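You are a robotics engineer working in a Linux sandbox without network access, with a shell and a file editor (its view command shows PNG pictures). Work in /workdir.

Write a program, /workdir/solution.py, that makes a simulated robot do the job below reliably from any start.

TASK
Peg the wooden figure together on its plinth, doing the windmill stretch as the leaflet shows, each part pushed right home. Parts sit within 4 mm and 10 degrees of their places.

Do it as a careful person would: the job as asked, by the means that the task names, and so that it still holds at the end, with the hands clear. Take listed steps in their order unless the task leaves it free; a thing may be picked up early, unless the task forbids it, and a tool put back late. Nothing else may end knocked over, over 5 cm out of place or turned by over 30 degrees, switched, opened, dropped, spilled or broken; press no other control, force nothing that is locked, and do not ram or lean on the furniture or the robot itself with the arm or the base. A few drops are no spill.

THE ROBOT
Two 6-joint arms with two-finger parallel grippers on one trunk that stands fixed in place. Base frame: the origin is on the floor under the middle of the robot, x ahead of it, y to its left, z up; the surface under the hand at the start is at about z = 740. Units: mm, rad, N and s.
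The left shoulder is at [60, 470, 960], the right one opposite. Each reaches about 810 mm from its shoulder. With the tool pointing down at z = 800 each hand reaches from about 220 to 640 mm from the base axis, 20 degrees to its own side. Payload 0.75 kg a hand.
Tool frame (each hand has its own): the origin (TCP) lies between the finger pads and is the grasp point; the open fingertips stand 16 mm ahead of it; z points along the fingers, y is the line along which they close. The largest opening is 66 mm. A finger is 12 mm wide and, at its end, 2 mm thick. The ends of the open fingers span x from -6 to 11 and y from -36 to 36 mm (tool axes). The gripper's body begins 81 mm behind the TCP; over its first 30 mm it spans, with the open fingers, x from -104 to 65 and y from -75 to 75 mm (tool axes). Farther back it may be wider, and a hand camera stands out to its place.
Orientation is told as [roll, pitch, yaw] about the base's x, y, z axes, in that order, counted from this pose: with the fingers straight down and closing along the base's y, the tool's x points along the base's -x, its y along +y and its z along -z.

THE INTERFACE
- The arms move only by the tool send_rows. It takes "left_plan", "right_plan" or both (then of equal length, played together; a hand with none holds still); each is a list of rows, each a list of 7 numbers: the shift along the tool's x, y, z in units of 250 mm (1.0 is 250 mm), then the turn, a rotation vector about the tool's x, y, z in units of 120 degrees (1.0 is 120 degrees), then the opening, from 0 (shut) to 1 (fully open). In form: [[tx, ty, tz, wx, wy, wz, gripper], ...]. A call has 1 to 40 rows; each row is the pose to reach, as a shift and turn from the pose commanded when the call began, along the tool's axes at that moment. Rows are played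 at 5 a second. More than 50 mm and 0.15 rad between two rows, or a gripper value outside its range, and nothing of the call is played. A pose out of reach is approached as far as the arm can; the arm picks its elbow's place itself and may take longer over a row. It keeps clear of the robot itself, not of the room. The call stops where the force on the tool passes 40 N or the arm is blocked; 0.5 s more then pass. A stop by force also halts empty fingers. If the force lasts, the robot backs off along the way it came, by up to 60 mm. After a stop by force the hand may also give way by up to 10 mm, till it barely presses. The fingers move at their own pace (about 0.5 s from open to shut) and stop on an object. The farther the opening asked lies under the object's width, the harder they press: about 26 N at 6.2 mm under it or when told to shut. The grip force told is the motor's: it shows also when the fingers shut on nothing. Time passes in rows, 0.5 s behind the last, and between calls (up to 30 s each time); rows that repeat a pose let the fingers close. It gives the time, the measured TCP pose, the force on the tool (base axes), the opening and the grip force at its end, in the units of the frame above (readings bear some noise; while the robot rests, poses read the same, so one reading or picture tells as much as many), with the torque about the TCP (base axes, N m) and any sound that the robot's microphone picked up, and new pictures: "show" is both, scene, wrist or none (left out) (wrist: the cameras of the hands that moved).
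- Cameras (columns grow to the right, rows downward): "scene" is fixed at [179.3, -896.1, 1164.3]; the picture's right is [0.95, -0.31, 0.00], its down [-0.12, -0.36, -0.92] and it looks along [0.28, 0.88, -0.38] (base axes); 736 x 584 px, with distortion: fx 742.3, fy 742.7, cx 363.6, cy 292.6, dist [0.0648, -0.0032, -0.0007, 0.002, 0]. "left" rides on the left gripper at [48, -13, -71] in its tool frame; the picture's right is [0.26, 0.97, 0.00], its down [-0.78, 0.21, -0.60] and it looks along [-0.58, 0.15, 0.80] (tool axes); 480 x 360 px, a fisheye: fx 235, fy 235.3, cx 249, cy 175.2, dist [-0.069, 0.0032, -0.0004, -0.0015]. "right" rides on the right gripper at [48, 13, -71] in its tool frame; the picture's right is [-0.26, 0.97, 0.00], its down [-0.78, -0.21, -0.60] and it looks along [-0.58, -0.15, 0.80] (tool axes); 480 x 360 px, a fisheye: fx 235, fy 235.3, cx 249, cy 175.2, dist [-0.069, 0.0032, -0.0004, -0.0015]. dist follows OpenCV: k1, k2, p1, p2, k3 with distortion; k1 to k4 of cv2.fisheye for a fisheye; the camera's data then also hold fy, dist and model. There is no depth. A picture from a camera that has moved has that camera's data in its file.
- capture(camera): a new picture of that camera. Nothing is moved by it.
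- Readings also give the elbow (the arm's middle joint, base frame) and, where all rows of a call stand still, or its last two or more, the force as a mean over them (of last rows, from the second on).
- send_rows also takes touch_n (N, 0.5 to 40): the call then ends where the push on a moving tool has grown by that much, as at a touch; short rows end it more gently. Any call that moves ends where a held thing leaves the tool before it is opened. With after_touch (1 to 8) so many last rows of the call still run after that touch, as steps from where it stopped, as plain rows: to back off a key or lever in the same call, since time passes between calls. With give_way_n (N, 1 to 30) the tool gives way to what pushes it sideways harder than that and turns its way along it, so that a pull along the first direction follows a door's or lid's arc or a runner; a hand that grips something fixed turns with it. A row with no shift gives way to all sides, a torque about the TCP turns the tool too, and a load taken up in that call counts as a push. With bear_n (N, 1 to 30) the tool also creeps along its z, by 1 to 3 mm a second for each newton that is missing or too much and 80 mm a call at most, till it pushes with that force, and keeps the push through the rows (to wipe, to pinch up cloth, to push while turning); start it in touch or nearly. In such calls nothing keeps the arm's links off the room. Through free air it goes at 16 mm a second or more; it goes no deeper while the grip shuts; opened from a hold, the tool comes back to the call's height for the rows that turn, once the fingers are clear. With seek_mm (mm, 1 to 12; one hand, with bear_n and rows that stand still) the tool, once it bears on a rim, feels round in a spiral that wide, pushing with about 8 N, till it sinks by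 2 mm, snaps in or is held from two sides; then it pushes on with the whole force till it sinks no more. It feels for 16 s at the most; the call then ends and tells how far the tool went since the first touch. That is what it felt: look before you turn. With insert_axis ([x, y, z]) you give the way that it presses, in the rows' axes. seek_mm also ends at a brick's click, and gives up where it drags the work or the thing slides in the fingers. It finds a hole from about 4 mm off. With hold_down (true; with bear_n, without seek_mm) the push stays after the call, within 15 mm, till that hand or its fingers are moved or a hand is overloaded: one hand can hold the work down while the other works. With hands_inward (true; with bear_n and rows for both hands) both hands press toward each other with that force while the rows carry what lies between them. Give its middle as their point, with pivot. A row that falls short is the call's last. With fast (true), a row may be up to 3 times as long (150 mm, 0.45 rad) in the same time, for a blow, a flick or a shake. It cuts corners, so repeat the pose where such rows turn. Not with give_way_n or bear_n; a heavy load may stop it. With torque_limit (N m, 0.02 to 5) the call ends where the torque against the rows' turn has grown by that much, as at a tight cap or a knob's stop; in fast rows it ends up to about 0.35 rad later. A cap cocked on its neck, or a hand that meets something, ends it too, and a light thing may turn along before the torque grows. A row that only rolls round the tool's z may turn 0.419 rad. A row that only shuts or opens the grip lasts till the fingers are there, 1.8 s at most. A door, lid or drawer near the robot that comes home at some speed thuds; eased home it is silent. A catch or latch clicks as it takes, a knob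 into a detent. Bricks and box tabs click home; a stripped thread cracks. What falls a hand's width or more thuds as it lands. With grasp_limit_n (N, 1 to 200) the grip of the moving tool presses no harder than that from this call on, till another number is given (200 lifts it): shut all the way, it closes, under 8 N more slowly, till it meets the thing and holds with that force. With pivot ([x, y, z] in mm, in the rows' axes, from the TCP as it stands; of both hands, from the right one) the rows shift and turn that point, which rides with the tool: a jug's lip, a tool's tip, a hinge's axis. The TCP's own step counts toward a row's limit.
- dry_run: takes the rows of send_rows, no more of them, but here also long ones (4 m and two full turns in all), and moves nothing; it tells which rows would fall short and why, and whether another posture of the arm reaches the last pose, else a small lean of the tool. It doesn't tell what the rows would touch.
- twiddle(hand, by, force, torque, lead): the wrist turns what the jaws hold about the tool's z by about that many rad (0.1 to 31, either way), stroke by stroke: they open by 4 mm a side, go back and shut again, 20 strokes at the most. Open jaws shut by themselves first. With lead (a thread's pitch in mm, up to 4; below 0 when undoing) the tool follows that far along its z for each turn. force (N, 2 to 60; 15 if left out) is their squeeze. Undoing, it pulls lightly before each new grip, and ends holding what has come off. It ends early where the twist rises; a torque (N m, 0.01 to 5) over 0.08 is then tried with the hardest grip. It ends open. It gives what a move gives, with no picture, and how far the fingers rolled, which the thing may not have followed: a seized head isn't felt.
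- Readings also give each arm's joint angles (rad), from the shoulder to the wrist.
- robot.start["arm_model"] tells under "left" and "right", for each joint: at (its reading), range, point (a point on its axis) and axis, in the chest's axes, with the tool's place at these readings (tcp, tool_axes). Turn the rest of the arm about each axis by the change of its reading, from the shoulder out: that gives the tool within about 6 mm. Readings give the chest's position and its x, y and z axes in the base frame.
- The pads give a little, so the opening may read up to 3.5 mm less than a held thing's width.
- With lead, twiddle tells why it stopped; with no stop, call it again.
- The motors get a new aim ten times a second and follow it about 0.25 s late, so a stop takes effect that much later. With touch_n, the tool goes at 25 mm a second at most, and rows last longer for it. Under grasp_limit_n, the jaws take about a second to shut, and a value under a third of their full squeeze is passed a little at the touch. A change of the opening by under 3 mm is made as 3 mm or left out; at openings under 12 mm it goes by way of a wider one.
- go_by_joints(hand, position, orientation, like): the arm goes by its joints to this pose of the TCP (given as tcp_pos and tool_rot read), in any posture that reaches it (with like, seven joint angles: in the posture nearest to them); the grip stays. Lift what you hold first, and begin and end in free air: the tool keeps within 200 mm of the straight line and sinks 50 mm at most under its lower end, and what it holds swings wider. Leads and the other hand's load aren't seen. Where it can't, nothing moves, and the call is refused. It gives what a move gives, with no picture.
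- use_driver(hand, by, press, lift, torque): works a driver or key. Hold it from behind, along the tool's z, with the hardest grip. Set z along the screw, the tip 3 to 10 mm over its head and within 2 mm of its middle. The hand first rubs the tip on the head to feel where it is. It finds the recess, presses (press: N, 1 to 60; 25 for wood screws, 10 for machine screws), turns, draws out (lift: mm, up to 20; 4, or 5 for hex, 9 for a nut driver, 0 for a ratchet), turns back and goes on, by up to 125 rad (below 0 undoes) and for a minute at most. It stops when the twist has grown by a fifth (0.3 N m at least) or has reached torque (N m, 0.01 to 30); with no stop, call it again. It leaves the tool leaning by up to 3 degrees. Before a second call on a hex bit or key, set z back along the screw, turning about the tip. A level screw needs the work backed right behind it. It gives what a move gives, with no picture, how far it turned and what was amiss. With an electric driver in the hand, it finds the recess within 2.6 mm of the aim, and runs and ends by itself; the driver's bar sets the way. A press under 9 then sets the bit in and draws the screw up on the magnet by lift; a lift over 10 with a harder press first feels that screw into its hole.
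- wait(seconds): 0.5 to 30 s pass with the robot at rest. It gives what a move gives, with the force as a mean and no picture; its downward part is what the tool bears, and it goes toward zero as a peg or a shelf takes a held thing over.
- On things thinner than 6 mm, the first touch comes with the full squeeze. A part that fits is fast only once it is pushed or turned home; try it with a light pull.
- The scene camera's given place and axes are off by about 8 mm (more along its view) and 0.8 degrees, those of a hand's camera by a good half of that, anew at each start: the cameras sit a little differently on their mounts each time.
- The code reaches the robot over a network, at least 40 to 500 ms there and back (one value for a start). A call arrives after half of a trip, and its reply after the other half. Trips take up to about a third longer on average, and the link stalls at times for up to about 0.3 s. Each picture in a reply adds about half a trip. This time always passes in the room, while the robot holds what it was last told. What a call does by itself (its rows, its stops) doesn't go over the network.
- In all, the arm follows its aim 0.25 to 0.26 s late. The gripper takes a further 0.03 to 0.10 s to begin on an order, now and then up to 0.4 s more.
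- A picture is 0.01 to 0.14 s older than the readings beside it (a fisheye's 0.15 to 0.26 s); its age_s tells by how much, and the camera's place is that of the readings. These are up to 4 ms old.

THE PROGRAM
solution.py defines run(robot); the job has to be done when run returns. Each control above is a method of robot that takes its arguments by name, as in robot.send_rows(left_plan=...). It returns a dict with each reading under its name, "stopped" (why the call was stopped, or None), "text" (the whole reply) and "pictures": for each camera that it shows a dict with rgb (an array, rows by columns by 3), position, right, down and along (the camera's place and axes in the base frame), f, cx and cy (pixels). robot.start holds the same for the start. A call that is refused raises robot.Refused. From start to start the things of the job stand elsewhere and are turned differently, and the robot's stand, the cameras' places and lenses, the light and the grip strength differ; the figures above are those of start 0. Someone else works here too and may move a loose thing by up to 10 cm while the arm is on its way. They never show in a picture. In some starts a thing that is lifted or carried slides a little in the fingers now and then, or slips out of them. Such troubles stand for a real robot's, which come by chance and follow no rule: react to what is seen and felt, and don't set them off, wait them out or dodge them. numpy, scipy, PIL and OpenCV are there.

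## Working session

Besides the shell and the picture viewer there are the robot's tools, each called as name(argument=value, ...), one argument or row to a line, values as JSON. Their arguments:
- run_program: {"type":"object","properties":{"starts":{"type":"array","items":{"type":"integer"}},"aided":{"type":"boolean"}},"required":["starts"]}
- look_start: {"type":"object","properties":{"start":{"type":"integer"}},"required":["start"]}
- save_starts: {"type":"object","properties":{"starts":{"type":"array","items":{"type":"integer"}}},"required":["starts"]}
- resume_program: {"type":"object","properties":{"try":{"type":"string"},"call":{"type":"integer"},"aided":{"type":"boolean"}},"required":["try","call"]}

Start 0 reads:
time: 0.0
left_tcp_pos: [345.3, 77.2, 963.7]
left_tool_rot: [0.012, 0.009, 0.0]
left_wrist_force: [-0.3, -0.5, 0.2]
left_torque: [-0.02, 0.01, 0.0]
left_gripper_width: 65.9
left_grip_force: 0.0
left_joint angles: [0.942, 0.476, 0.0, 1.213, 0.0, 1.466, 0.942]
left_elbow: [172.0, 315.8, 1198.9]
right_tcp_pos: [376.6, -181.0, 1010.4]
right_tool_rot: [-0.011, 0.009, 0.002]
right_wrist_force: [0.2, 0.8, 0.8]
right_torque: [-0.04, 0.02, -0.01]
right_gripper_width: 65.9
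right_grip_force: 0.1
right_joint angles: [0.74, 0.251, 0.0, 1.405, -0.002, 1.499, 0.738]
right_elbow: [158.2, -381.1, 1236.0]
chest position: [-0.1, 0.0, 960.0]
chest axes: [[1.0, 0.0004, 0.0], [-0.0004, 1.0, 0.0], [0.0, 0.0, 1.0]]
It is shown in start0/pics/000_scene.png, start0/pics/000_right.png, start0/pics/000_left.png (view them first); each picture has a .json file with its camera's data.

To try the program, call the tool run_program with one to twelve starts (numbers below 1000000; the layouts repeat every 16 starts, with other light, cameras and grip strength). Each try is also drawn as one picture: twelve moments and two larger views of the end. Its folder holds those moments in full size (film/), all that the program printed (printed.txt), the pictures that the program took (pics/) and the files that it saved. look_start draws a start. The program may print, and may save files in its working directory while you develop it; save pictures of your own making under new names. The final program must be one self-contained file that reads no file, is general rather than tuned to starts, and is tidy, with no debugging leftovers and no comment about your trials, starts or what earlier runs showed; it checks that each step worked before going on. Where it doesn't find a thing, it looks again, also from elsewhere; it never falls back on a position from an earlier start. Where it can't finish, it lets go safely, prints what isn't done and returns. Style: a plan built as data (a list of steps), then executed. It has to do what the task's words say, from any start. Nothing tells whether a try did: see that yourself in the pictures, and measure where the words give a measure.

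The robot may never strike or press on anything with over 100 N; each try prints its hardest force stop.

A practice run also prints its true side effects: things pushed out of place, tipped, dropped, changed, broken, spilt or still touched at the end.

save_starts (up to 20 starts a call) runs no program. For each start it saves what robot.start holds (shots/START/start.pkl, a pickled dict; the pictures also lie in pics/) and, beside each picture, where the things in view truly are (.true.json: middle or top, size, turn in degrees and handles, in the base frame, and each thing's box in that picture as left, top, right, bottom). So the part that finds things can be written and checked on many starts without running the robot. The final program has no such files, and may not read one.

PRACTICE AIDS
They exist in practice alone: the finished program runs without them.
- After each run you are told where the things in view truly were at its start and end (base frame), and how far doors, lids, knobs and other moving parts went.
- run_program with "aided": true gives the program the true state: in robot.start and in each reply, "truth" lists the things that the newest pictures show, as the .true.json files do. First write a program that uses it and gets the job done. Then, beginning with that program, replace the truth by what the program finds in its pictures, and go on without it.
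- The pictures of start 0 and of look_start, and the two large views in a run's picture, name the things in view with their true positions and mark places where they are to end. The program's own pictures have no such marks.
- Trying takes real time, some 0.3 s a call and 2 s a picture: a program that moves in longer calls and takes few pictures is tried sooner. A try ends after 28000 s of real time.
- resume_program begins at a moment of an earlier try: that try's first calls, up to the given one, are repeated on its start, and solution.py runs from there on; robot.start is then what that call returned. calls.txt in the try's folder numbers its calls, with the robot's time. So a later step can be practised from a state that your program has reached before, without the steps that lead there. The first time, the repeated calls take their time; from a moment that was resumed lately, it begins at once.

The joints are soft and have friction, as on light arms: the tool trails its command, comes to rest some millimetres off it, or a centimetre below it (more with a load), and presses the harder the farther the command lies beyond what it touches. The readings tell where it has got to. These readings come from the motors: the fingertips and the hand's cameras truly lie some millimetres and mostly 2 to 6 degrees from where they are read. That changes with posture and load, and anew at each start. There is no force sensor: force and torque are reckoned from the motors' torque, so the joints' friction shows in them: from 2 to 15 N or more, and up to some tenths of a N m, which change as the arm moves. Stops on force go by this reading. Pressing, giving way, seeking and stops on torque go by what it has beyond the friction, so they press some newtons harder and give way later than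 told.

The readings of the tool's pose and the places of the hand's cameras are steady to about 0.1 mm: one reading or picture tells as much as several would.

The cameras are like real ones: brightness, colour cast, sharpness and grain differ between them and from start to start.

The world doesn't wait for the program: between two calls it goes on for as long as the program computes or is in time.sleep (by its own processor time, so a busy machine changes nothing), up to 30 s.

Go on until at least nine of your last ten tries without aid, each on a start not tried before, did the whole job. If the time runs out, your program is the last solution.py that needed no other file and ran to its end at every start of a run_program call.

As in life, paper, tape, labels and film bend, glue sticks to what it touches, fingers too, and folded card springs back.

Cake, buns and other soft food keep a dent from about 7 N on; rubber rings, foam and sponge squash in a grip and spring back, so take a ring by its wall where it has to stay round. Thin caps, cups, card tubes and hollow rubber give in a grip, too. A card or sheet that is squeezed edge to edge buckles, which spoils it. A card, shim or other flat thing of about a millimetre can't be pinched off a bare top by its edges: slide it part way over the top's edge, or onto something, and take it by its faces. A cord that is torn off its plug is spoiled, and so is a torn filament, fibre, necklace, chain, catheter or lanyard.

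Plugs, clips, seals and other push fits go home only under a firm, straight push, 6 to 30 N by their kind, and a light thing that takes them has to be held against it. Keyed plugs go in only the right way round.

```bash
cd /workdir; ls -laR . | head -50; cat start0/pics/*.json; nproc; free -g; python3 -c "import cv2, scipy, numpy; print(cv2.__version__, scipy.__version__, numpy.__version__)"; python3 --version; pip list 2>/dev/null
```

```text
.:
total 16
drwxr-xr-x  4 agent agent 4096 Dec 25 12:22 .
drwxr-xr-x 22 root  root  4096 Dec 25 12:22 ..
drwxr-xr-x  2 agent agent 4096 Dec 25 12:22 pics
drwxr-xr-x  3 agent agent 4096 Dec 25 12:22 start0

./pics:
total 8
drwxr-xr-x 2 agent agent 4096 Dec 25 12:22 .
drwxr-xr-x 4 agent agent 4096 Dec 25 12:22 ..

./start0:
total 12
drwxr-xr-x 3 agent agent 4096 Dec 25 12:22 .
drwxr-xr-x 4 agent agent 4096 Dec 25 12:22 ..
drwxr-xr-x 2 agent agent 4096 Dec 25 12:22 pics

./start0/pics:
total 1096
drwxr-xr-x 2 agent agent   4096 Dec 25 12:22 .
drwxr-xr-x 3 agent agent   4096 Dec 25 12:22 ..
-rw-r--r-- 1 agent agent    272 Jan  1  1970 000_left.json
-rw-r--r-- 1 agent agent 213090 Jan  1  1970 000_left.png
-rw-r--r-- 1 agent agent    276 Jan  1  1970 000_right.json
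-rw-r--r-- 1 agent agent 235443 Jan  1  1970 000_right.png
-rw-r--r-- 1 agent agent    275 Jan  1  1970 000_scene.json
-rw-r--r-- 1 agent agent 644984 Jan  1  1970 000_scene.png
{"position": [298.1, 62.7, 1034.6], "right": [-0.2562, 0.9665, 0.0133], "down": [0.7805, 0.1986, 0.5928], "along": [0.5704, 0.1622, -0.8052], "f": 235.0, "cx": 249.0, "cy": 175.2, "fy": 235.3, "dist": [-0.069, 0.0032, -0.0004, -0.0015], "model": "fisheye", "age_s": 0.229}{"position": [330.1, -167.0, 1081.4], "right": [0.2539, 0.9672, -0.0122], "down": [0.7813, -0.1977, 0.5921], "along": [0.5702, -0.1599, -0.8058], "f": 235.0, "cx": 249.0, "cy": 175.2, "fy": 235.3, "dist": [-0.069, 0.0032, -0.0004, -0.0015], "model": "fisheye", "age_s": 0.202}{"position": [179.3, -896.1, 1164.3], "right": [0.9513, -0.3083, 0.0], "down": [-0.1178, -0.3635, -0.9241], "along": [0.2849, 0.8791, -0.3821], "f": 742.3, "cx": 363.6, "cy": 292.6, "fy": 742.7, "dist": [0.0648, -0.0032, -0.0007, 0.002, 0], "model": "radial", "age_s": 0.109}2
               total        used        free      shared  buff/cache   available
Mem:               3           0           3           0           0           3
Swap:              0           0           0
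4.12.0 1.16.1 2.3.5
Python 3.13.15
```

View /workdir/start0/pics/000_scene.png

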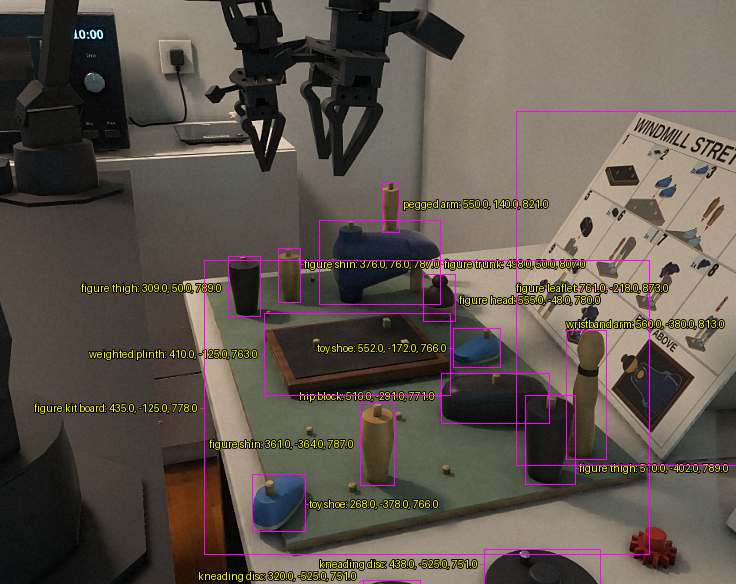

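View /workdir/start0/pics/000_right.png

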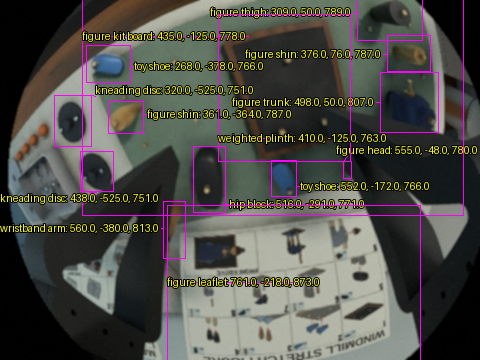

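View /workdir/start0/pics/000_left.png

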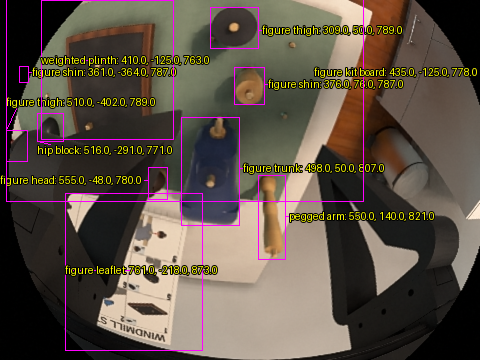

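save_starts(
  starts=[0,1,2,3,4,5,6,7,8,9,10,11,12,13,14,15],
)

```text
shots/0: start.pkl, pics/000_scene.true.json, pics/000_right.true.json, pics/000_left.true.json
shots/1: start.pkl, pics/000_scene.true.json, pics/000_right.true.json, pics/000_left.true.json
shots/2: start.pkl, pics/000_scene.true.json, pics/000_right.true.json, pics/000_left.true.json
shots/3: start.pkl, pics/000_scene.true.json, pics/000_right.true.json, pics/000_left.true.json
shots/4: start.pkl, pics/000_scene.true.json, pics/000_right.true.json, pics/000_left.true.json
shots/5: start.pkl, pics/000_scene.true.json, pics/000_right.true.json, pics/000_left.true.json
shots/6: start.pkl, pics/000_scene.true.json, pics/000_right.true.json, pics/000_left.true.json
shots/7: start.pkl, pics/000_scene.true.json, pics/000_right.true.json, pics/000_left.true.json
shots/8: start.pkl, pics/000_scene.true.json, pics/000_right.true.json, pics/000_left.true.json
shots/9: start.pkl, pics/000_scene.true.json, pics/000_right.true.json, pics/000_left.true.json
shots/10: start.pkl, pics/000_scene.true.json, pics/000_right.true.json, pics/000_left.true.json
shots/11: start.pkl, pics/000_scene.true.json, pics/000_right.true.json, pics/000_left.true.json
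shots/12: start.pkl, pics/000_scene.true.json, pics/000_right.true.json, pics/000_left.true.json
shots/13: start.pkl, pics/000_scene.true.json, pics/000_right.true.json, pics/000_left.true.json
shots/14: start.pkl, pics/000_scene.true.json, pics/000_right.true.json, pics/000_left.true.json
shots/15: start.pkl, pics/000_scene.true.json, pics/000_right.true.json, pics/000_left.true.json
```

look_start(
  start=1,
)

```text
time: 0.0
left_tcp_pos: [332.7, 121.0, 1051.4]
left_tool_rot: [0.011, 0.009, 0.0]
left_wrist_force: [0.4, 0.1, 0.1]
left_torque: [0.03, 0.02, -0.02]
left_gripper_width: 65.9
left_grip_force: 0.0
left_joint angles: [0.906, 0.304, 0.0, 1.192, 0.002, 1.66, 0.906]
left_elbow: [149.9, 355.0, 1228.1]
right_tcp_pos: [298.7, -191.0, 1095.0]
right_tool_rot: [-0.007, 0.005, 0.0]
right_wrist_force: [0.3, 0.8, 1.1]
right_torque: [-0.02, 0.0, 0.0]
right_gripper_width: 65.9
right_grip_force: 0.1
right_joint angles: [0.864, 0.038, 0.0, 1.407, 0.0, 1.703, 0.864]
right_elbow: [106.2, -416.1, 1257.0]
chest position: [0.0, 0.1, 959.9]
chest axes: [[1.0, 0.0, 0.0], [0.0, 1.0, 0.0], [0.0, 0.0, 1.0]]
pictures: runs/002_start1/pics/000_scene.png, runs/002_start1/pics/000_right.png, runs/002_start1/pics/000_left.png
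```

```bash
cd /workdir; ls -la shots/0 shots/0/pics; python3 -c "
import json,pickle
for c in ['scene','left','right']:
    print(c); 
    d=json.load(open(f'shots/0/pics/000_{c}.true.json'))
    print(json.dumps(d)[:6000])
s=pickle.load(open('shots/0/start.pkl','rb'))
for k,v in s.items():
    if k=='pictures':
        for c,p in v.items(): print(c,{kk:(vv.shape if kk=='rgb' else vv) for kk,vv in p.items()})
    else: print(k,v)
"
```

```text
shots/0:
total 2292
drwxr-xr-x  3 agent agent    4096 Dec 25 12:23 .
drwxr-xr-x 18 agent agent    4096 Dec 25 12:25 ..
drwxr-xr-x  2 agent agent    4096 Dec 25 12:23 pics
-rw-r--r--  1 agent agent 2331231 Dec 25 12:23 start.pkl

shots/0/pics:
total 1084
drwxr-xr-x 2 agent agent   4096 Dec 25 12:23 .
drwxr-xr-x 3 agent agent   4096 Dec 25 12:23 ..
-rw-r--r-- 1 agent agent    272 Jan  1  1970 000_left.json
-rw-r--r-- 1 agent agent 204480 Jan  1  1970 000_left.png
-rw-r--r-- 1 agent agent   2617 Jan  1  1970 000_left.true.json
-rw-r--r-- 1 agent agent    276 Jan  1  1970 000_right.json
-rw-r--r-- 1 agent agent 216527 Jan  1  1970 000_right.png
-rw-r--r-- 1 agent agent   2710 Jan  1  1970 000_right.true.json
-rw-r--r-- 1 agent agent    275 Jan  1  1970 000_scene.json
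-rw-r--r-- 1 agent agent 654187 Jan  1  1970 000_scene.png
-rw-r--r-- 1 agent agent   2781 Jan  1  1970 000_scene.true.json
scene
{"time_s": 0.0, "things": [{"name": "toy shoe", "centre": [552.0, -172.0, 766.0], "size": [30.0, 62.0, 35.0], "yaw": -78.0, "tilt": 0, "foot_top_z": [749.0, 784.0], "box": [453, 328, 500, 367]}, {"name": "toy shoe", "centre": [268.0, -378.0, 766.0], "size": [30.0, 62.0, 35.0], "yaw": 139.0, "tilt": 0, "foot_top_z": [749.0, 784.0], "box": [252, 474, 305, 531]}, {"name": "figure shin", "centre": [376.0, 76.0, 787.0], "size": [31.0, 31.0, 77.0], "yaw": -172.0, "tilt": 0, "foot_top_z": [749.0, 826.0], "box": [278, 248, 300, 302]}, {"name": "figure shin", "centre": [361.0, -364.0, 787.0], "size": [31.0, 31.0, 77.0], "yaw": -10.0, "tilt": 0, "foot_top_z": [749.0, 826.0], "box": [360, 403, 394, 485]}, {"name": "figure thigh", "centre": [309.0, 50.0, 789.0], "size": [41.0, 41.0, 81.0], "yaw": -121.0, "tilt": 0, "foot_top_z": [749.0, 830.0], "box": [228, 256, 260, 316]}, {"name": "figure thigh", "centre": [510.0, -402.0, 789.0], "size": [41.0, 41.0, 81.0], "yaw": -13.0, "tilt": 0, "foot_top_z": [749.0, 830.0], "box": [525, 395, 575, 484]}, {"name": "hip block", "centre": [516.0, -291.0, 771.0], "size": [112.0, 48.0, 45.0], "yaw": 163.0, "tilt": 0, "foot_top_z": [749.0, 794.0], "box": [441, 373, 549, 423]}, {"name": "pegged arm", "centre": [550.0, 140.0, 821.0], "size": [27.0, 27.0, 145.0], "yaw": -90.0, "tilt": 0, "foot_top_z": [749.0, 894.0], "box": [382, 182, 399, 232]}, {"name": "figure trunk", "centre": [498.0, 50.0, 807.0], "size": [84.0, 169.0, 117.0], "yaw": -90.0, "tilt": 0, "foot_top_z": [749.0, 866.0], "box": [319, 220, 440, 304]}, {"name": "wristband arm", "centre": [560.0, -380.0, 813.0], "size": [26.0, 26.0, 128.0], "yaw": -90.0, "tilt": 0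, "foot_top_z": [749.0, 877.0], "box": [566, 330, 606, 459]}, {"name": "figure head", "centre": [555.0, -48.0, 780.0], "size": [43.0, 43.0, 62.0], "yaw": 58.0, "tilt": 0, "foot_top_z": [749.0, 811.0], "box": [423, 274, 455, 321]}, {"name": "weighted plinth", "centre": [410.0, -125.0, 763.0], "size": [150.0, 190.0, 29.0], "yaw": -90.0, "tilt": 0, "foot_top_z": [749.0, 778.0], "box": [264, 313, 450, 395]}, {"name": "figure kit board", "centre": [435.0, -125.0, 778.0], "size": [600.0, 340.0, 76.0], "yaw": -90.0, "tilt": 0, "foot_top_z": [740.0, 816.0], "box": [204, 260, 649, 554]}, {"name": "figure leaflet", "centre": [761.0, -218.0, 873.0], "size": [420.0, 193.0, 265.0], "yaw": -99.0, "tilt": 0, "foot_top_z": [740.0, 1005.0], "box": [516, 111, 741, 465]}, {"name": "kneading disc", "centre": [320.0, -525.0, 751.0], "size": [86.0, 86.0, 22.0], "yaw": -90.0, "tilt": 0, "foot_top_z": [740.0, 762.0], "box": [363, 580, 420, 587]}, {"name": "kneading disc", "centre": [438.0, -525.0, 751.0], "size": [86.0, 86.0, 22.0], "yaw": -90.0, "tilt": 0, "foot_top_z": [740.0, 762.0], "box": [484, 549, 600, 589]}]}
left
{"time_s": 0.0, "things": [{"name": "toy shoe", "centre": [552.0, -172.0, 766.0], "size": [30.0, 62.0, 35.0], "yaw": -78.0, "tilt": 0, "foot_top_z": [749.0, 784.0]}, {"name": "toy shoe", "centre": [268.0, -378.0, 766.0], "size": [30.0, 62.0, 35.0], "yaw": 139.0, "tilt": 0, "foot_top_z": [749.0, 784.0]}, {"name": "figure shin", "centre": [376.0, 76.0, 787.0], "size": [31.0, 31.0, 77.0], "yaw": -172.0, "tilt": 0, "foot_top_z": [749.0, 826.0], "box": [234, 67, 264, 104]}, {"name": "figure shin", "centre": [361.0, -364.0, 787.0], "size": [31.0, 31.0, 77.0], "yaw": -10.0, "tilt": 0, "foot_top_z": [749.0, 826.0], "box": [19, 66, 28, 82]}, {"name": "figure thigh", "centre": [309.0, 50.0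, 789.0], "size": [41.0, 41.0, 81.0], "yaw": -121.0, "tilt": 0, "foot_top_z": [749.0, 830.0], "box": [210, 7, 258, 48]}, {"name": "figure thigh", "centre": [510.0, -402.0, 789.0], "size": [41.0, 41.0, 81.0], "yaw": -13.0, "tilt": 0, "foot_top_z": [749.0, 830.0], "box": [6, 130, 27, 161]}, {"name": "hip block", "centre": [516.0, -291.0, 771.0], "size": [112.0, 48.0, 45.0], "yaw": 163.0, "tilt": 0, "foot_top_z": [749.0, 794.0], "box": [37, 113, 63, 141]}, {"name": "pegged arm", "centre": [550.0, 140.0, 821.0], "size": [27.0, 27.0, 145.0], "yaw": -90.0, "tilt": 0, "foot_top_z": [749.0, 894.0], "box": [258, 175, 285, 259]}, {"name": "figure trunk", "centre": [498.0, 50.0, 807.0], "size": [84.0, 169.0, 117.0], "yaw": -90.0, "tilt": 0, "foot_top_z": [749.0, 866.0], "box": [181, 117, 239, 225]}, {"name": "wristband arm", "centre": [560.0, -380.0, 813.0], "size": [26.0, 26.0, 128.0], "yaw": -90.0, "tilt": 0, "foot_top_z": [749.0, 877.0]}, {"name": "figure head", "centre": [555.0, -48.0, 780.0], "size": [43.0, 43.0, 62.0], "yaw": 58.0, "tilt": 0, "foot_top_z": [749.0, 811.0], "box": [148, 167, 167, 199]}, {"name": "weighted plinth", "centre": [410.0, -125.0, 763.0], "size": [150.0, 190.0, 29.0], "yaw": -90.0, "tilt": 0, "foot_top_z": [749.0, 778.0], "box": [41, 0, 173, 139]}, {"name": "figure kit board", "centre": [435.0, -125.0, 778.0], "size": [600.0, 340.0, 76.0], "yaw": -90.0, "tilt": 0, "foot_top_z": [740.0, 816.0], "box": [6, -41, 363, 201]}, {"name": "figure leaflet", "centre": [761.0, -218.0, 873.0], "size": [420.0, 193.0, 265.0], "yaw": -99.0, "tilt": 0, "foot_top_z": [740.0, 1005.0], "box": [65, 193, 202, 350]}, {"name": "kneading disc", "centre": [320.0, -525.0, 751.0], "size": [86.0, 86.0, 22.0], "yaw": -90.0, "tilt": 0, "foot_top_z": [740.0, 762.0]}, {"name": "kneading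 disc", "centre": [438.0, -525.0, 751.0], "size": [86.0, 86.0, 22.0], "yaw": -90.0, "tilt": 0, "foot_top_z": [740.0, 762.0]}]}
right
{"time_s": 0.0, "things": [{"name": "toy shoe", "centre": [552.0, -172.0, 766.0], "size": [30.0, 62.0, 35.0], "yaw": -78.0, "tilt": 0, "foot_top_z": [749.0, 784.0], "box": [271, 160, 296, 196]}, {"name": "toy shoe", "centre": [268.0, -378.0, 766.0], "size": [30.0, 62.0, 35.0], "yaw": 139.0, "tilt": 0, "foot_top_z": [749.0, 784.0], "box": [86, 45, 130, 82]}, {"name": "figure shin", "centre": [376.0, 76.0, 787.0], "size": [31.0, 31.0, 77.0], "yaw": -172.0, "tilt": 0, "foot_top_z": [749.0, 826.0], "box": [387, 35, 430, 71]}, {"name": "figure shin", "centre": [361.0, -364.0, 787.0], "size": [31.0, 31.0, 77.0], "yaw": -10.0, "tilt": 0, "foot_top_z": [749.0, 826.0], "box": [108, 101, 143, 133]}, {"name": "figure thigh", "centre": [309.0, 50.0, 789.0], "size": [41.0, 41.0, 81.0], "yaw": -121.0, "tilt": 0, "foot_top_z": [749.0, 830.0], "box": [357, -15, 422, 40]}, {"name": "figure thigh", "centre": [510.0, -402.0, 789.0], "size": [41.0, 41.0, 81.0], "yaw": -13.0, "tilt": 0, "foot_top_z": [749.0, 830.0]}, {"name": "hip block", "centre": [516.0, -291.0, 771.0], "size": [112.0, 48.0, 45.0], "yaw": 163.0, "tilt": 0, "foot_top_z": [749.0, 794.0], "box": [193, 146, 225, 212]}, {"name": "pegged arm", "centre": [550.0, 140.0, 821.0], "size": [27.0, 27.0, 145.0], "yaw": -90.0, "tilt": 0, "foot_top_z": [749.0, 894.0]}, {"name": "figure trunk", "centre": [498.0, 50.0, 807.0], "size": [84.0, 169.0, 117.0], "yaw": -90.0, "tilt": 0, "foot_top_z": [749.0, 866.0], "box": [380, 72, 438, 132]}, {"name": "wristband arm", "centre": [560.0, -380.0, 813.0], "size": [26.0, 26.0, 128.0], "yaw": -90.0, "tilt": 0, "foot_top_z": [749.0, 877.0], "box": [163, 201, 185, 258]},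 {"name": "figure head", "centre": [555.0, -48.0, 780.0], "size": [43.0, 43.0, 62.0], "yaw": 58.0, "tilt": 0, "foot_top_z": [749.0, 811.0], "box": [343, 161, 351, 178]}, {"name": "weighted plinth", "centre": [410.0, -125.0, 763.0], "size": [150.0, 190.0, 29.0], "yaw": -90.0, "tilt": 0, "foot_top_z": [749.0, 778.0], "box": [218, 14, 350, 161]}, {"name": "figure kit board", "centre": [435.0, -125.0, 778.0], "size": [600.0, 340.0, 76.0], "yaw": -90.0, "tilt": 0, "foot_top_z": [740.0, 816.0], "box": [82, -24, 463, 215]}, {"name": "figure leaflet", "centre": [761.0, -218.0, 873.0], "size": [420.0, 193.0, 265.0], "yaw": -99.0, "tilt": 0, "foot_top_z": [740.0, 1005.0], "box": [167, 205, 420, 364]}, {"name": "kneading disc", "centre": [320.0, -525.0, 751.0], "size": [86.0, 86.0, 22.0], "yaw": -90.0, "tilt": 0, "foot_top_z": [740.0, 762.0], "box": [54, 95, 91, 146]}, {"name": "kneading disc", "centre": [438.0, -525.0, 751.0], "size": [86.0, 86.0, 22.0], "yaw": -90.0, "tilt": 0, "foot_top_z": [740.0, 762.0], "box": [80, 151, 113, 191]}]}
stopped None
text time: 0.0
left_tcp_pos: [345.3, 77.2, 963.7]
left_tool_rot: [0.012, 0.009, 0.0]
left_wrist_force: [-0.3, -0.5, 0.2]
left_torque: [-0.02, 0.01, 0.0]
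left_gripper_width: 65.9
left_grip_force: 0.0
left_joint angles: [0.942, 0.476, 0.0, 1.213, 0.0, 1.466, 0.942]
left_elbow: [172.0, 315.8, 1198.9]
right_tcp_pos: [376.6, -181.0, 1010.4]
right_tool_rot: [-0.011, 0.009, 0.002]
right_wrist_force: [0.2, 0.8, 0.8]
right_torque: [-0.04, 0.02, -0.01]
right_gripper_width: 65.9
right_grip_force: 0.1
right_joint angles: [0.74, 0.251, 0.0, 1.405, -0.002, 1.499, 0.738]
right_elbow: [158.2, -381.1, 1236.0]
chest position: [-0.1, 0.0, 960.0]
chest axes: [[1.0, 0.0004, 0.0], [-0.0004, 1.0, 0.0], [0.0, 0.0, 1.0]]
time 0.0
left_tcp_pos [345.3, 77.2, 963.7]
left_tool_rot [0.012, 0.009, 0.0]
left_wrist_force [-0.3, -0.5, 0.2]
left_torque [-0.02, 0.01, 0.0]
left_gripper_width 65.9
left_grip_force 0.0
left_joint angles [0.942, 0.476, 0.0, 1.213, 0.0, 1.466, 0.942]
left_elbow [172.0, 315.8, 1198.9]
right_tcp_pos [376.6, -181.0, 1010.4]
right_tool_rot [-0.011, 0.009, 0.002]
right_wrist_force [0.2, 0.8, 0.8]
right_torque [-0.04, 0.02, -0.01]
right_gripper_width 65.9
right_grip_force 0.1
right_joint angles [0.74, 0.251, 0.0, 1.405, -0.002, 1.499, 0.738]
right_elbow [158.2, -381.1, 1236.0]
chest position [-0.1, 0.0, 960.0]
chest axes [[1.0, 0.0004, 0.0], [-0.0004, 1.0, 0.0], [0.0, 0.0, 1.0]]
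scene {'position': array([ 179.3, -896.1, 1164.3]), 'right': array([ 0.9513, -0.3083,  0.    ]), 'down': array([-0.1178, -0.3635, -0.9241]), 'along': array([ 0.2849,  0.8791, -0.3821]), 'f': 742.3, 'cx': 363.6, 'cy': 292.6, 'fy': 742.7, 'dist': array([ 0.0648, -0.0032, -0.0007,  0.002 ,  0.    ]), 'model': 'radial', 'age_s': 0.109, 'rgb': (584, 736, 3)}
right {'position': array([ 330.1, -167. , 1081.4]), 'right': array([ 0.2539,  0.9672, -0.0122]), 'down': array([ 0.7813, -0.1977,  0.5921]), 'along': array([ 0.5702, -0.1599, -0.8058]), 'f': 235.0, 'cx': 249.0, 'cy': 175.2, 'fy': 235.3, 'dist': array([-0.069 ,  0.0032, -0.0004, -0.0015]), 'model': 'fisheye', 'age_s': 0.202, 'rgb': (360, 480, 3)}
left {'position': array([ 298.1,   62.7, 1034.6]), 'right': array([-0.2562,  0.9665,  0.0133]), 'down': array([0.7805, 0.1986, 0.5928]), 'along': array([ 0.5704,  0.1622, -0.8052]), 'f': 235.0, 'cx': 249.0, 'cy': 175.2, 'fy': 235.3, 'dist': array([-0.069 ,  0.0032, -0.0004, -0.0015]), 'model': 'fisheye', 'age_s': 0.229, 'rgb': (360, 480, 3)}
arm_model {'left': {'at': [0.94283, 0.47717, 0.0, 1.21265, 0.00017, 1.46643, 0.94195], 'range': [[-3.05433, 3.05433], [-1.81514, 1.22173], [0.0, 0.0], [0.03491, 3.10669], [-3.05433, 3.05433], [-1.8326, 2.19911], [-3.05433, 3.05433]], 'point': [[60.0, 470.0, -48.0], [60.0, 470.0, 0.0], [60.0, 470.0, 0.0], [172.0, 315.7, 239.1], [288.7, 155.0, 215.4], [347.1, 74.7, 203.5], [346.1, 75.9, 98.7]], 'axis': [[0.0, 0.0, -1.0], [0.8092, 0.5876, 0.0], [0.0, 0.0, 0.0], [0.8092, 0.5876, 0.0], [-0.5834, 0.8034, 0.1188], [0.8092, 0.5876, -0.0002], [0.0089, -0.0118, 0.9999]], 'slides': [False, False, False, False, False, False, False], 'tcp': [345.4, 77.0, 3.8], 'tool_axes': [[-1.0, 0.0, 0.0081], [0.0001, 0.9999, 0.0118], [-0.0081, 0.0118, -0.9999]]}, 'right':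 {'at': [0.74002, 0.2515, 0.0, 1.40464, -0.00087, 1.49924, 0.73758], 'range': [[-3.05433, 3.05433], [-1.81514, 1.22173], [0.0, 0.0], [0.03491, 3.10669], [-3.05433, 3.05433], [-1.8326, 2.19911], [-3.05433, 3.05433]], 'point': [[60.0, -470.0, -48.1], [60.0, -470.0, 0.0], [60.0, -470.0, 0.0], [157.7, -380.8, 275.7], [304.8, -246.4, 258.7], [378.4, -179.2, 250.2], [377.4, -180.2, 145.5]], 'axis': [[0.0, 0.0, 1.0], [-0.6744, 0.7384, 0.0], [0.0, 0.0, 0.0], [-0.6744, 0.7384, 0.0], [0.7357, 0.6719, -0.0852], [-0.6744, 0.7383, -0.0009], [-0.0095, -0.01, -0.9999]], 'slides': [False, False, False, False, False, False, False], 'tcp': [376.6, -181.2, 50.5], 'tool_axes': [[-1.0, -0.0018, 0.0087], [-0.0019, 0.9999, -0.0099], [-0.0087, -0.01, -0.9999]]}}
```

View /workdir/runs/002_start1/pics/000_scene.png

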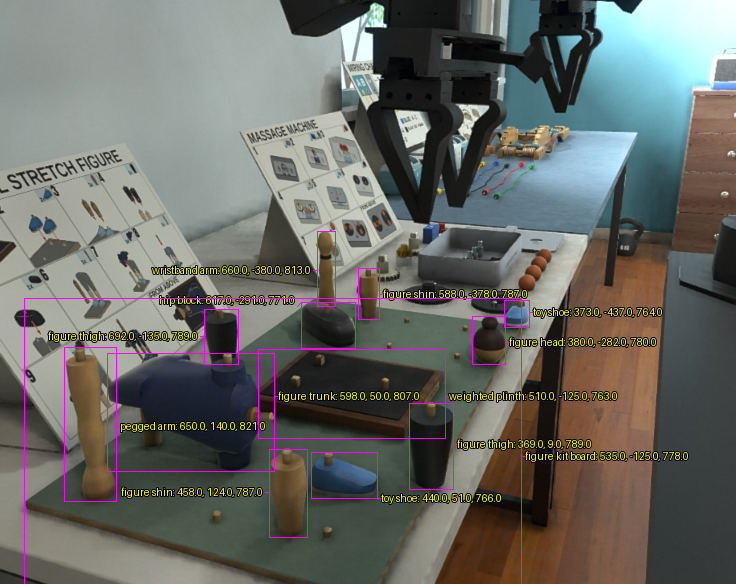

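```bash
cd /workdir; mkdir -p tools view; cat > tools/summ.py <<'E'
import json,pickle,numpy as np
from PIL import Image
for s in range(16):
    st=pickle.load(open(f'shots/{s}/start.pkl','rb'))
    print('==',s,'scene',st['pictures']['scene']['position'],st['pictures']['scene']['rgb'].shape,st['pictures']['scene']['f'],'L',st['left_tcp_pos'],'R',st['right_tcp_pos'],st['chest position'], st['pictures']['left']['f'],st['pictures']['left']['cx'],st['pictures']['left']['cy'])
    d=json.load(open(f'shots/{s}/pics/000_scene.true.json'))
    b=[t for t in d['things'] if t['name']=='weighted plinth'][0]
    for t in d['things']:
        if 'kneading' in t['name']: continue
        c=np.array(t['centre'])
        print('   %-18s'%t['name'],t['centre'],'rel',(c-b['centre'])[:2],t['size'],t['yaw'],t['tilt'],t['foot_top_z'])
E
python3 tools/summ.py | head -130
python3 - <<'E'
from PIL import Image
for g in range(4):
    M=Image.new('RGB',(736*2,584*2))
    for i in range(4):
        M.paste(Image.open(f'/workdir/shots/{g*4+i}/pics/000_scene.png'),((i%2)*736,(i//2)*584))
    M.save(f'/workdir/view/sc{g}.png')
E
```

```text
== 0 scene [ 179.3 -896.1 1164.3] (584, 736, 3) 742.3 L [345.3, 77.2, 963.7] R [376.6, -181.0, 1010.4] [-0.1, 0.0, 960.0] 235.0 249.0 175.2
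   toy shoe           [552.0, -172.0, 766.0] rel [142. -47.] [30.0, 62.0, 35.0] -78.0 0 [749.0, 784.0]
   toy shoe           [268.0, -378.0, 766.0] rel [-142. -253.] [30.0, 62.0, 35.0] 139.0 0 [749.0, 784.0]
   figure shin        [376.0, 76.0, 787.0] rel [-34. 201.] [31.0, 31.0, 77.0] -172.0 0 [749.0, 826.0]
   figure shin        [361.0, -364.0, 787.0] rel [ -49. -239.] [31.0, 31.0, 77.0] -10.0 0 [749.0, 826.0]
   figure thigh       [309.0, 50.0, 789.0] rel [-101.  175.] [41.0, 41.0, 81.0] -121.0 0 [749.0, 830.0]
   figure thigh       [510.0, -402.0, 789.0] rel [ 100. -277.] [41.0, 41.0, 81.0] -13.0 0 [749.0, 830.0]
   hip block          [516.0, -291.0, 771.0] rel [ 106. -166.] [112.0, 48.0, 45.0] 163.0 0 [749.0, 794.0]
   pegged arm         [550.0, 140.0, 821.0] rel [140. 265.] [27.0, 27.0, 145.0] -90.0 0 [749.0, 894.0]
   figure trunk       [498.0, 50.0, 807.0] rel [ 88. 175.] [84.0, 169.0, 117.0] -90.0 0 [749.0, 866.0]
   wristband arm      [560.0, -380.0, 813.0] rel [ 150. -255.] [26.0, 26.0, 128.0] -90.0 0 [749.0, 877.0]
   figure head        [555.0, -48.0, 780.0] rel [145.  77.] [43.0, 43.0, 62.0] 58.0 0 [749.0, 811.0]
   weighted plinth    [410.0, -125.0, 763.0] rel [0. 0.] [150.0, 190.0, 29.0] -90.0 0 [749.0, 778.0]
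   figure kit board   [435.0, -125.0, 778.0] rel [25.  0.] [600.0, 340.0, 76.0] -90.0 0 [740.0, 816.0]
   figure leaflet     [761.0, -218.0, 873.0] rel [351. -93.] [420.0, 193.0, 265.0] -99.0 0 [740.0, 1005.0]
== 1 scene [ 197.3  576.2 1149.8] (584, 736, 3) 720.2 L [332.7, 121.0, 1051.4] R [298.7, -191.0, 1095.0] [0.0, 0.1, 959.9] 235.0 249.0 175.2
   toy shoe           [440.0, 51.0, 766.0] rel [-70. 176.] [30.0, 62.0, 35.0] -77.0 0 [749.0, 784.0]
   toy shoe           [373.0, -437.0, 764.0] rel [-137. -312.] [30.0, 62.0, 35.0] 177.0 13 [740.0, 788.0]
   figure shin        [458.0, 124.0, 787.0] rel [-52. 249.] [31.0, 31.0, 77.0] 134.0 0 [749.0, 826.0]
   figure shin        [588.0, -378.0, 787.0] rel [  78. -253.] [31.0, 31.0, 77.0] 146.0 0 [749.0, 826.0]
   figure thigh       [369.0, 9.0, 789.0] rel [-141.  134.] [41.0, 41.0, 81.0] -180.0 0 [749.0, 830.0]
   figure thigh       [692.0, -135.0, 789.0] rel [182. -10.] [41.0, 41.0, 81.0] 75.0 0 [749.0, 830.0]
   hip block          [617.0, -291.0, 771.0] rel [ 107. -166.] [112.0, 48.0, 45.0] -36.0 0 [749.0, 794.0]
   pegged arm         [650.0, 140.0, 821.0] rel [140. 265.] [27.0, 27.0, 145.0] -90.0 0 [749.0, 894.0]
   figure trunk       [598.0, 50.0, 807.0] rel [ 88. 175.] [84.0, 169.0, 117.0] -90.0 0 [749.0, 866.0]
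   wristband arm      [660.0, -380.0, 813.0] rel [ 150. -255.] [26.0, 26.0, 128.0] -90.0 0 [749.0, 877.0]
   figure head        [380.0, -282.0, 780.0] rel [-130. -157.] [43.0, 43.0, 62.0] -76.0 0 [749.0, 811.0]
   weighted plinth    [510.0, -125.0, 763.0] rel [0. 0.] [150.0, 190.0, 29.0] -90.0 0 [749.0, 778.0]
   figure kit board   [535.0, -125.0, 778.0] rel [25.  0.] [600.0, 340.0, 76.0] -90.0 0 [740.0, 816.0]
== 2 scene [ 345.  -912.4 1203.2] (584, 736, 3) 694.6 L [333.4, 119.5, 1025.5] R [402.1, -272.7, 1034.4] [0.1, 0.1, 960.0] 235.0 249.0 175.2
   toy shoe           [361.0, -4.0, 766.0] rel [-49. 171.] [30.0, 62.0, 35.0] 36.0 0 [749.0, 784.0]
   toy shoe           [276.0, -243.0, 766.0] rel [-134.  -68.] [30.0, 62.0, 35.0] -169.0 0 [749.0, 784.0]
   figure shin        [503.0, 110.0, 787.0] rel [ 93. 285.] [31.0, 31.0, 77.0] 5.0 0 [749.0, 826.0]
   figure shin        [337.0, -311.0, 787.0] rel [ -73. -136.] [31.0, 31.0, 77.0] 165.0 0 [749.0, 826.0]
   figure thigh       [392.0, 118.0, 789.0] rel [-18. 293.] [41.0, 41.0, 81.0] 145.0 0 [749.0, 830.0]
   figure thigh       [424.0, -465.0, 789.0] rel [  14. -290.] [41.0, 41.0, 81.0] -139.0 0 [749.0, 830.0]
   hip block          [549.0, -339.0, 771.0] rel [ 139. -164.] [112.0, 48.0, 45.0] -111.0 0 [749.0, 794.0]
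   pegged arm         [550.0, 90.0, 821.0] rel [140. 265.] [27.0, 27.0, 145.0] -90.0 0 [749.0, 894.0]
   figure trunk       [498.0, 0.0, 807.0] rel [ 88. 175.] [84.0, 169.0, 117.0] -90.0 0 [749.0, 866.0]
   wristband arm      [560.0, -430.0, 813.0] rel [ 150. -255.] [26.0, 26.0, 128.0] -90.0 0 [749.0, 877.0]
   figure head        [549.0, -166.0, 780.0] rel [139.   9.] [43.0, 43.0, 62.0] 129.0 0 [749.0, 811.0]
   weighted plinth    [410.0, -175.0, 763.0] rel [0. 0.] [150.0, 190.0, 29.0] -90.0 0 [749.0, 778.0]
   figure kit board   [435.0, -175.0, 778.0] rel [25.  0.] [600.0, 340.0, 76.0] -90.0 0 [740.0, 816.0]
   figure leaflet     [767.0, -112.0, 873.0] rel [357.  63.] [420.0, 193.0, 265.0] -78.0 0 [740.0, 1005.0]
== 3 scene [ 381.   686.8 1071.9] (584, 736, 3) 533.0 L [260.7, 127.0, 1074.2] R [314.9, -730.2, 1039.9] [0.1, 0.0, 960.2] 235.0 249.0 175.2Traceback (most recent call last):
  File "/workdir/tools/summ.py", line 7, in <module>
    b=[t for t in d['things'] if t['name']=='weighted plinth'][0]
      ~~~~~~~~~~~~~~~~~~~~~~~~~~~~~~~~~~~~~~~~~~~~~~~~~~~~~~~~^^^
IndexError: list index out of range
```

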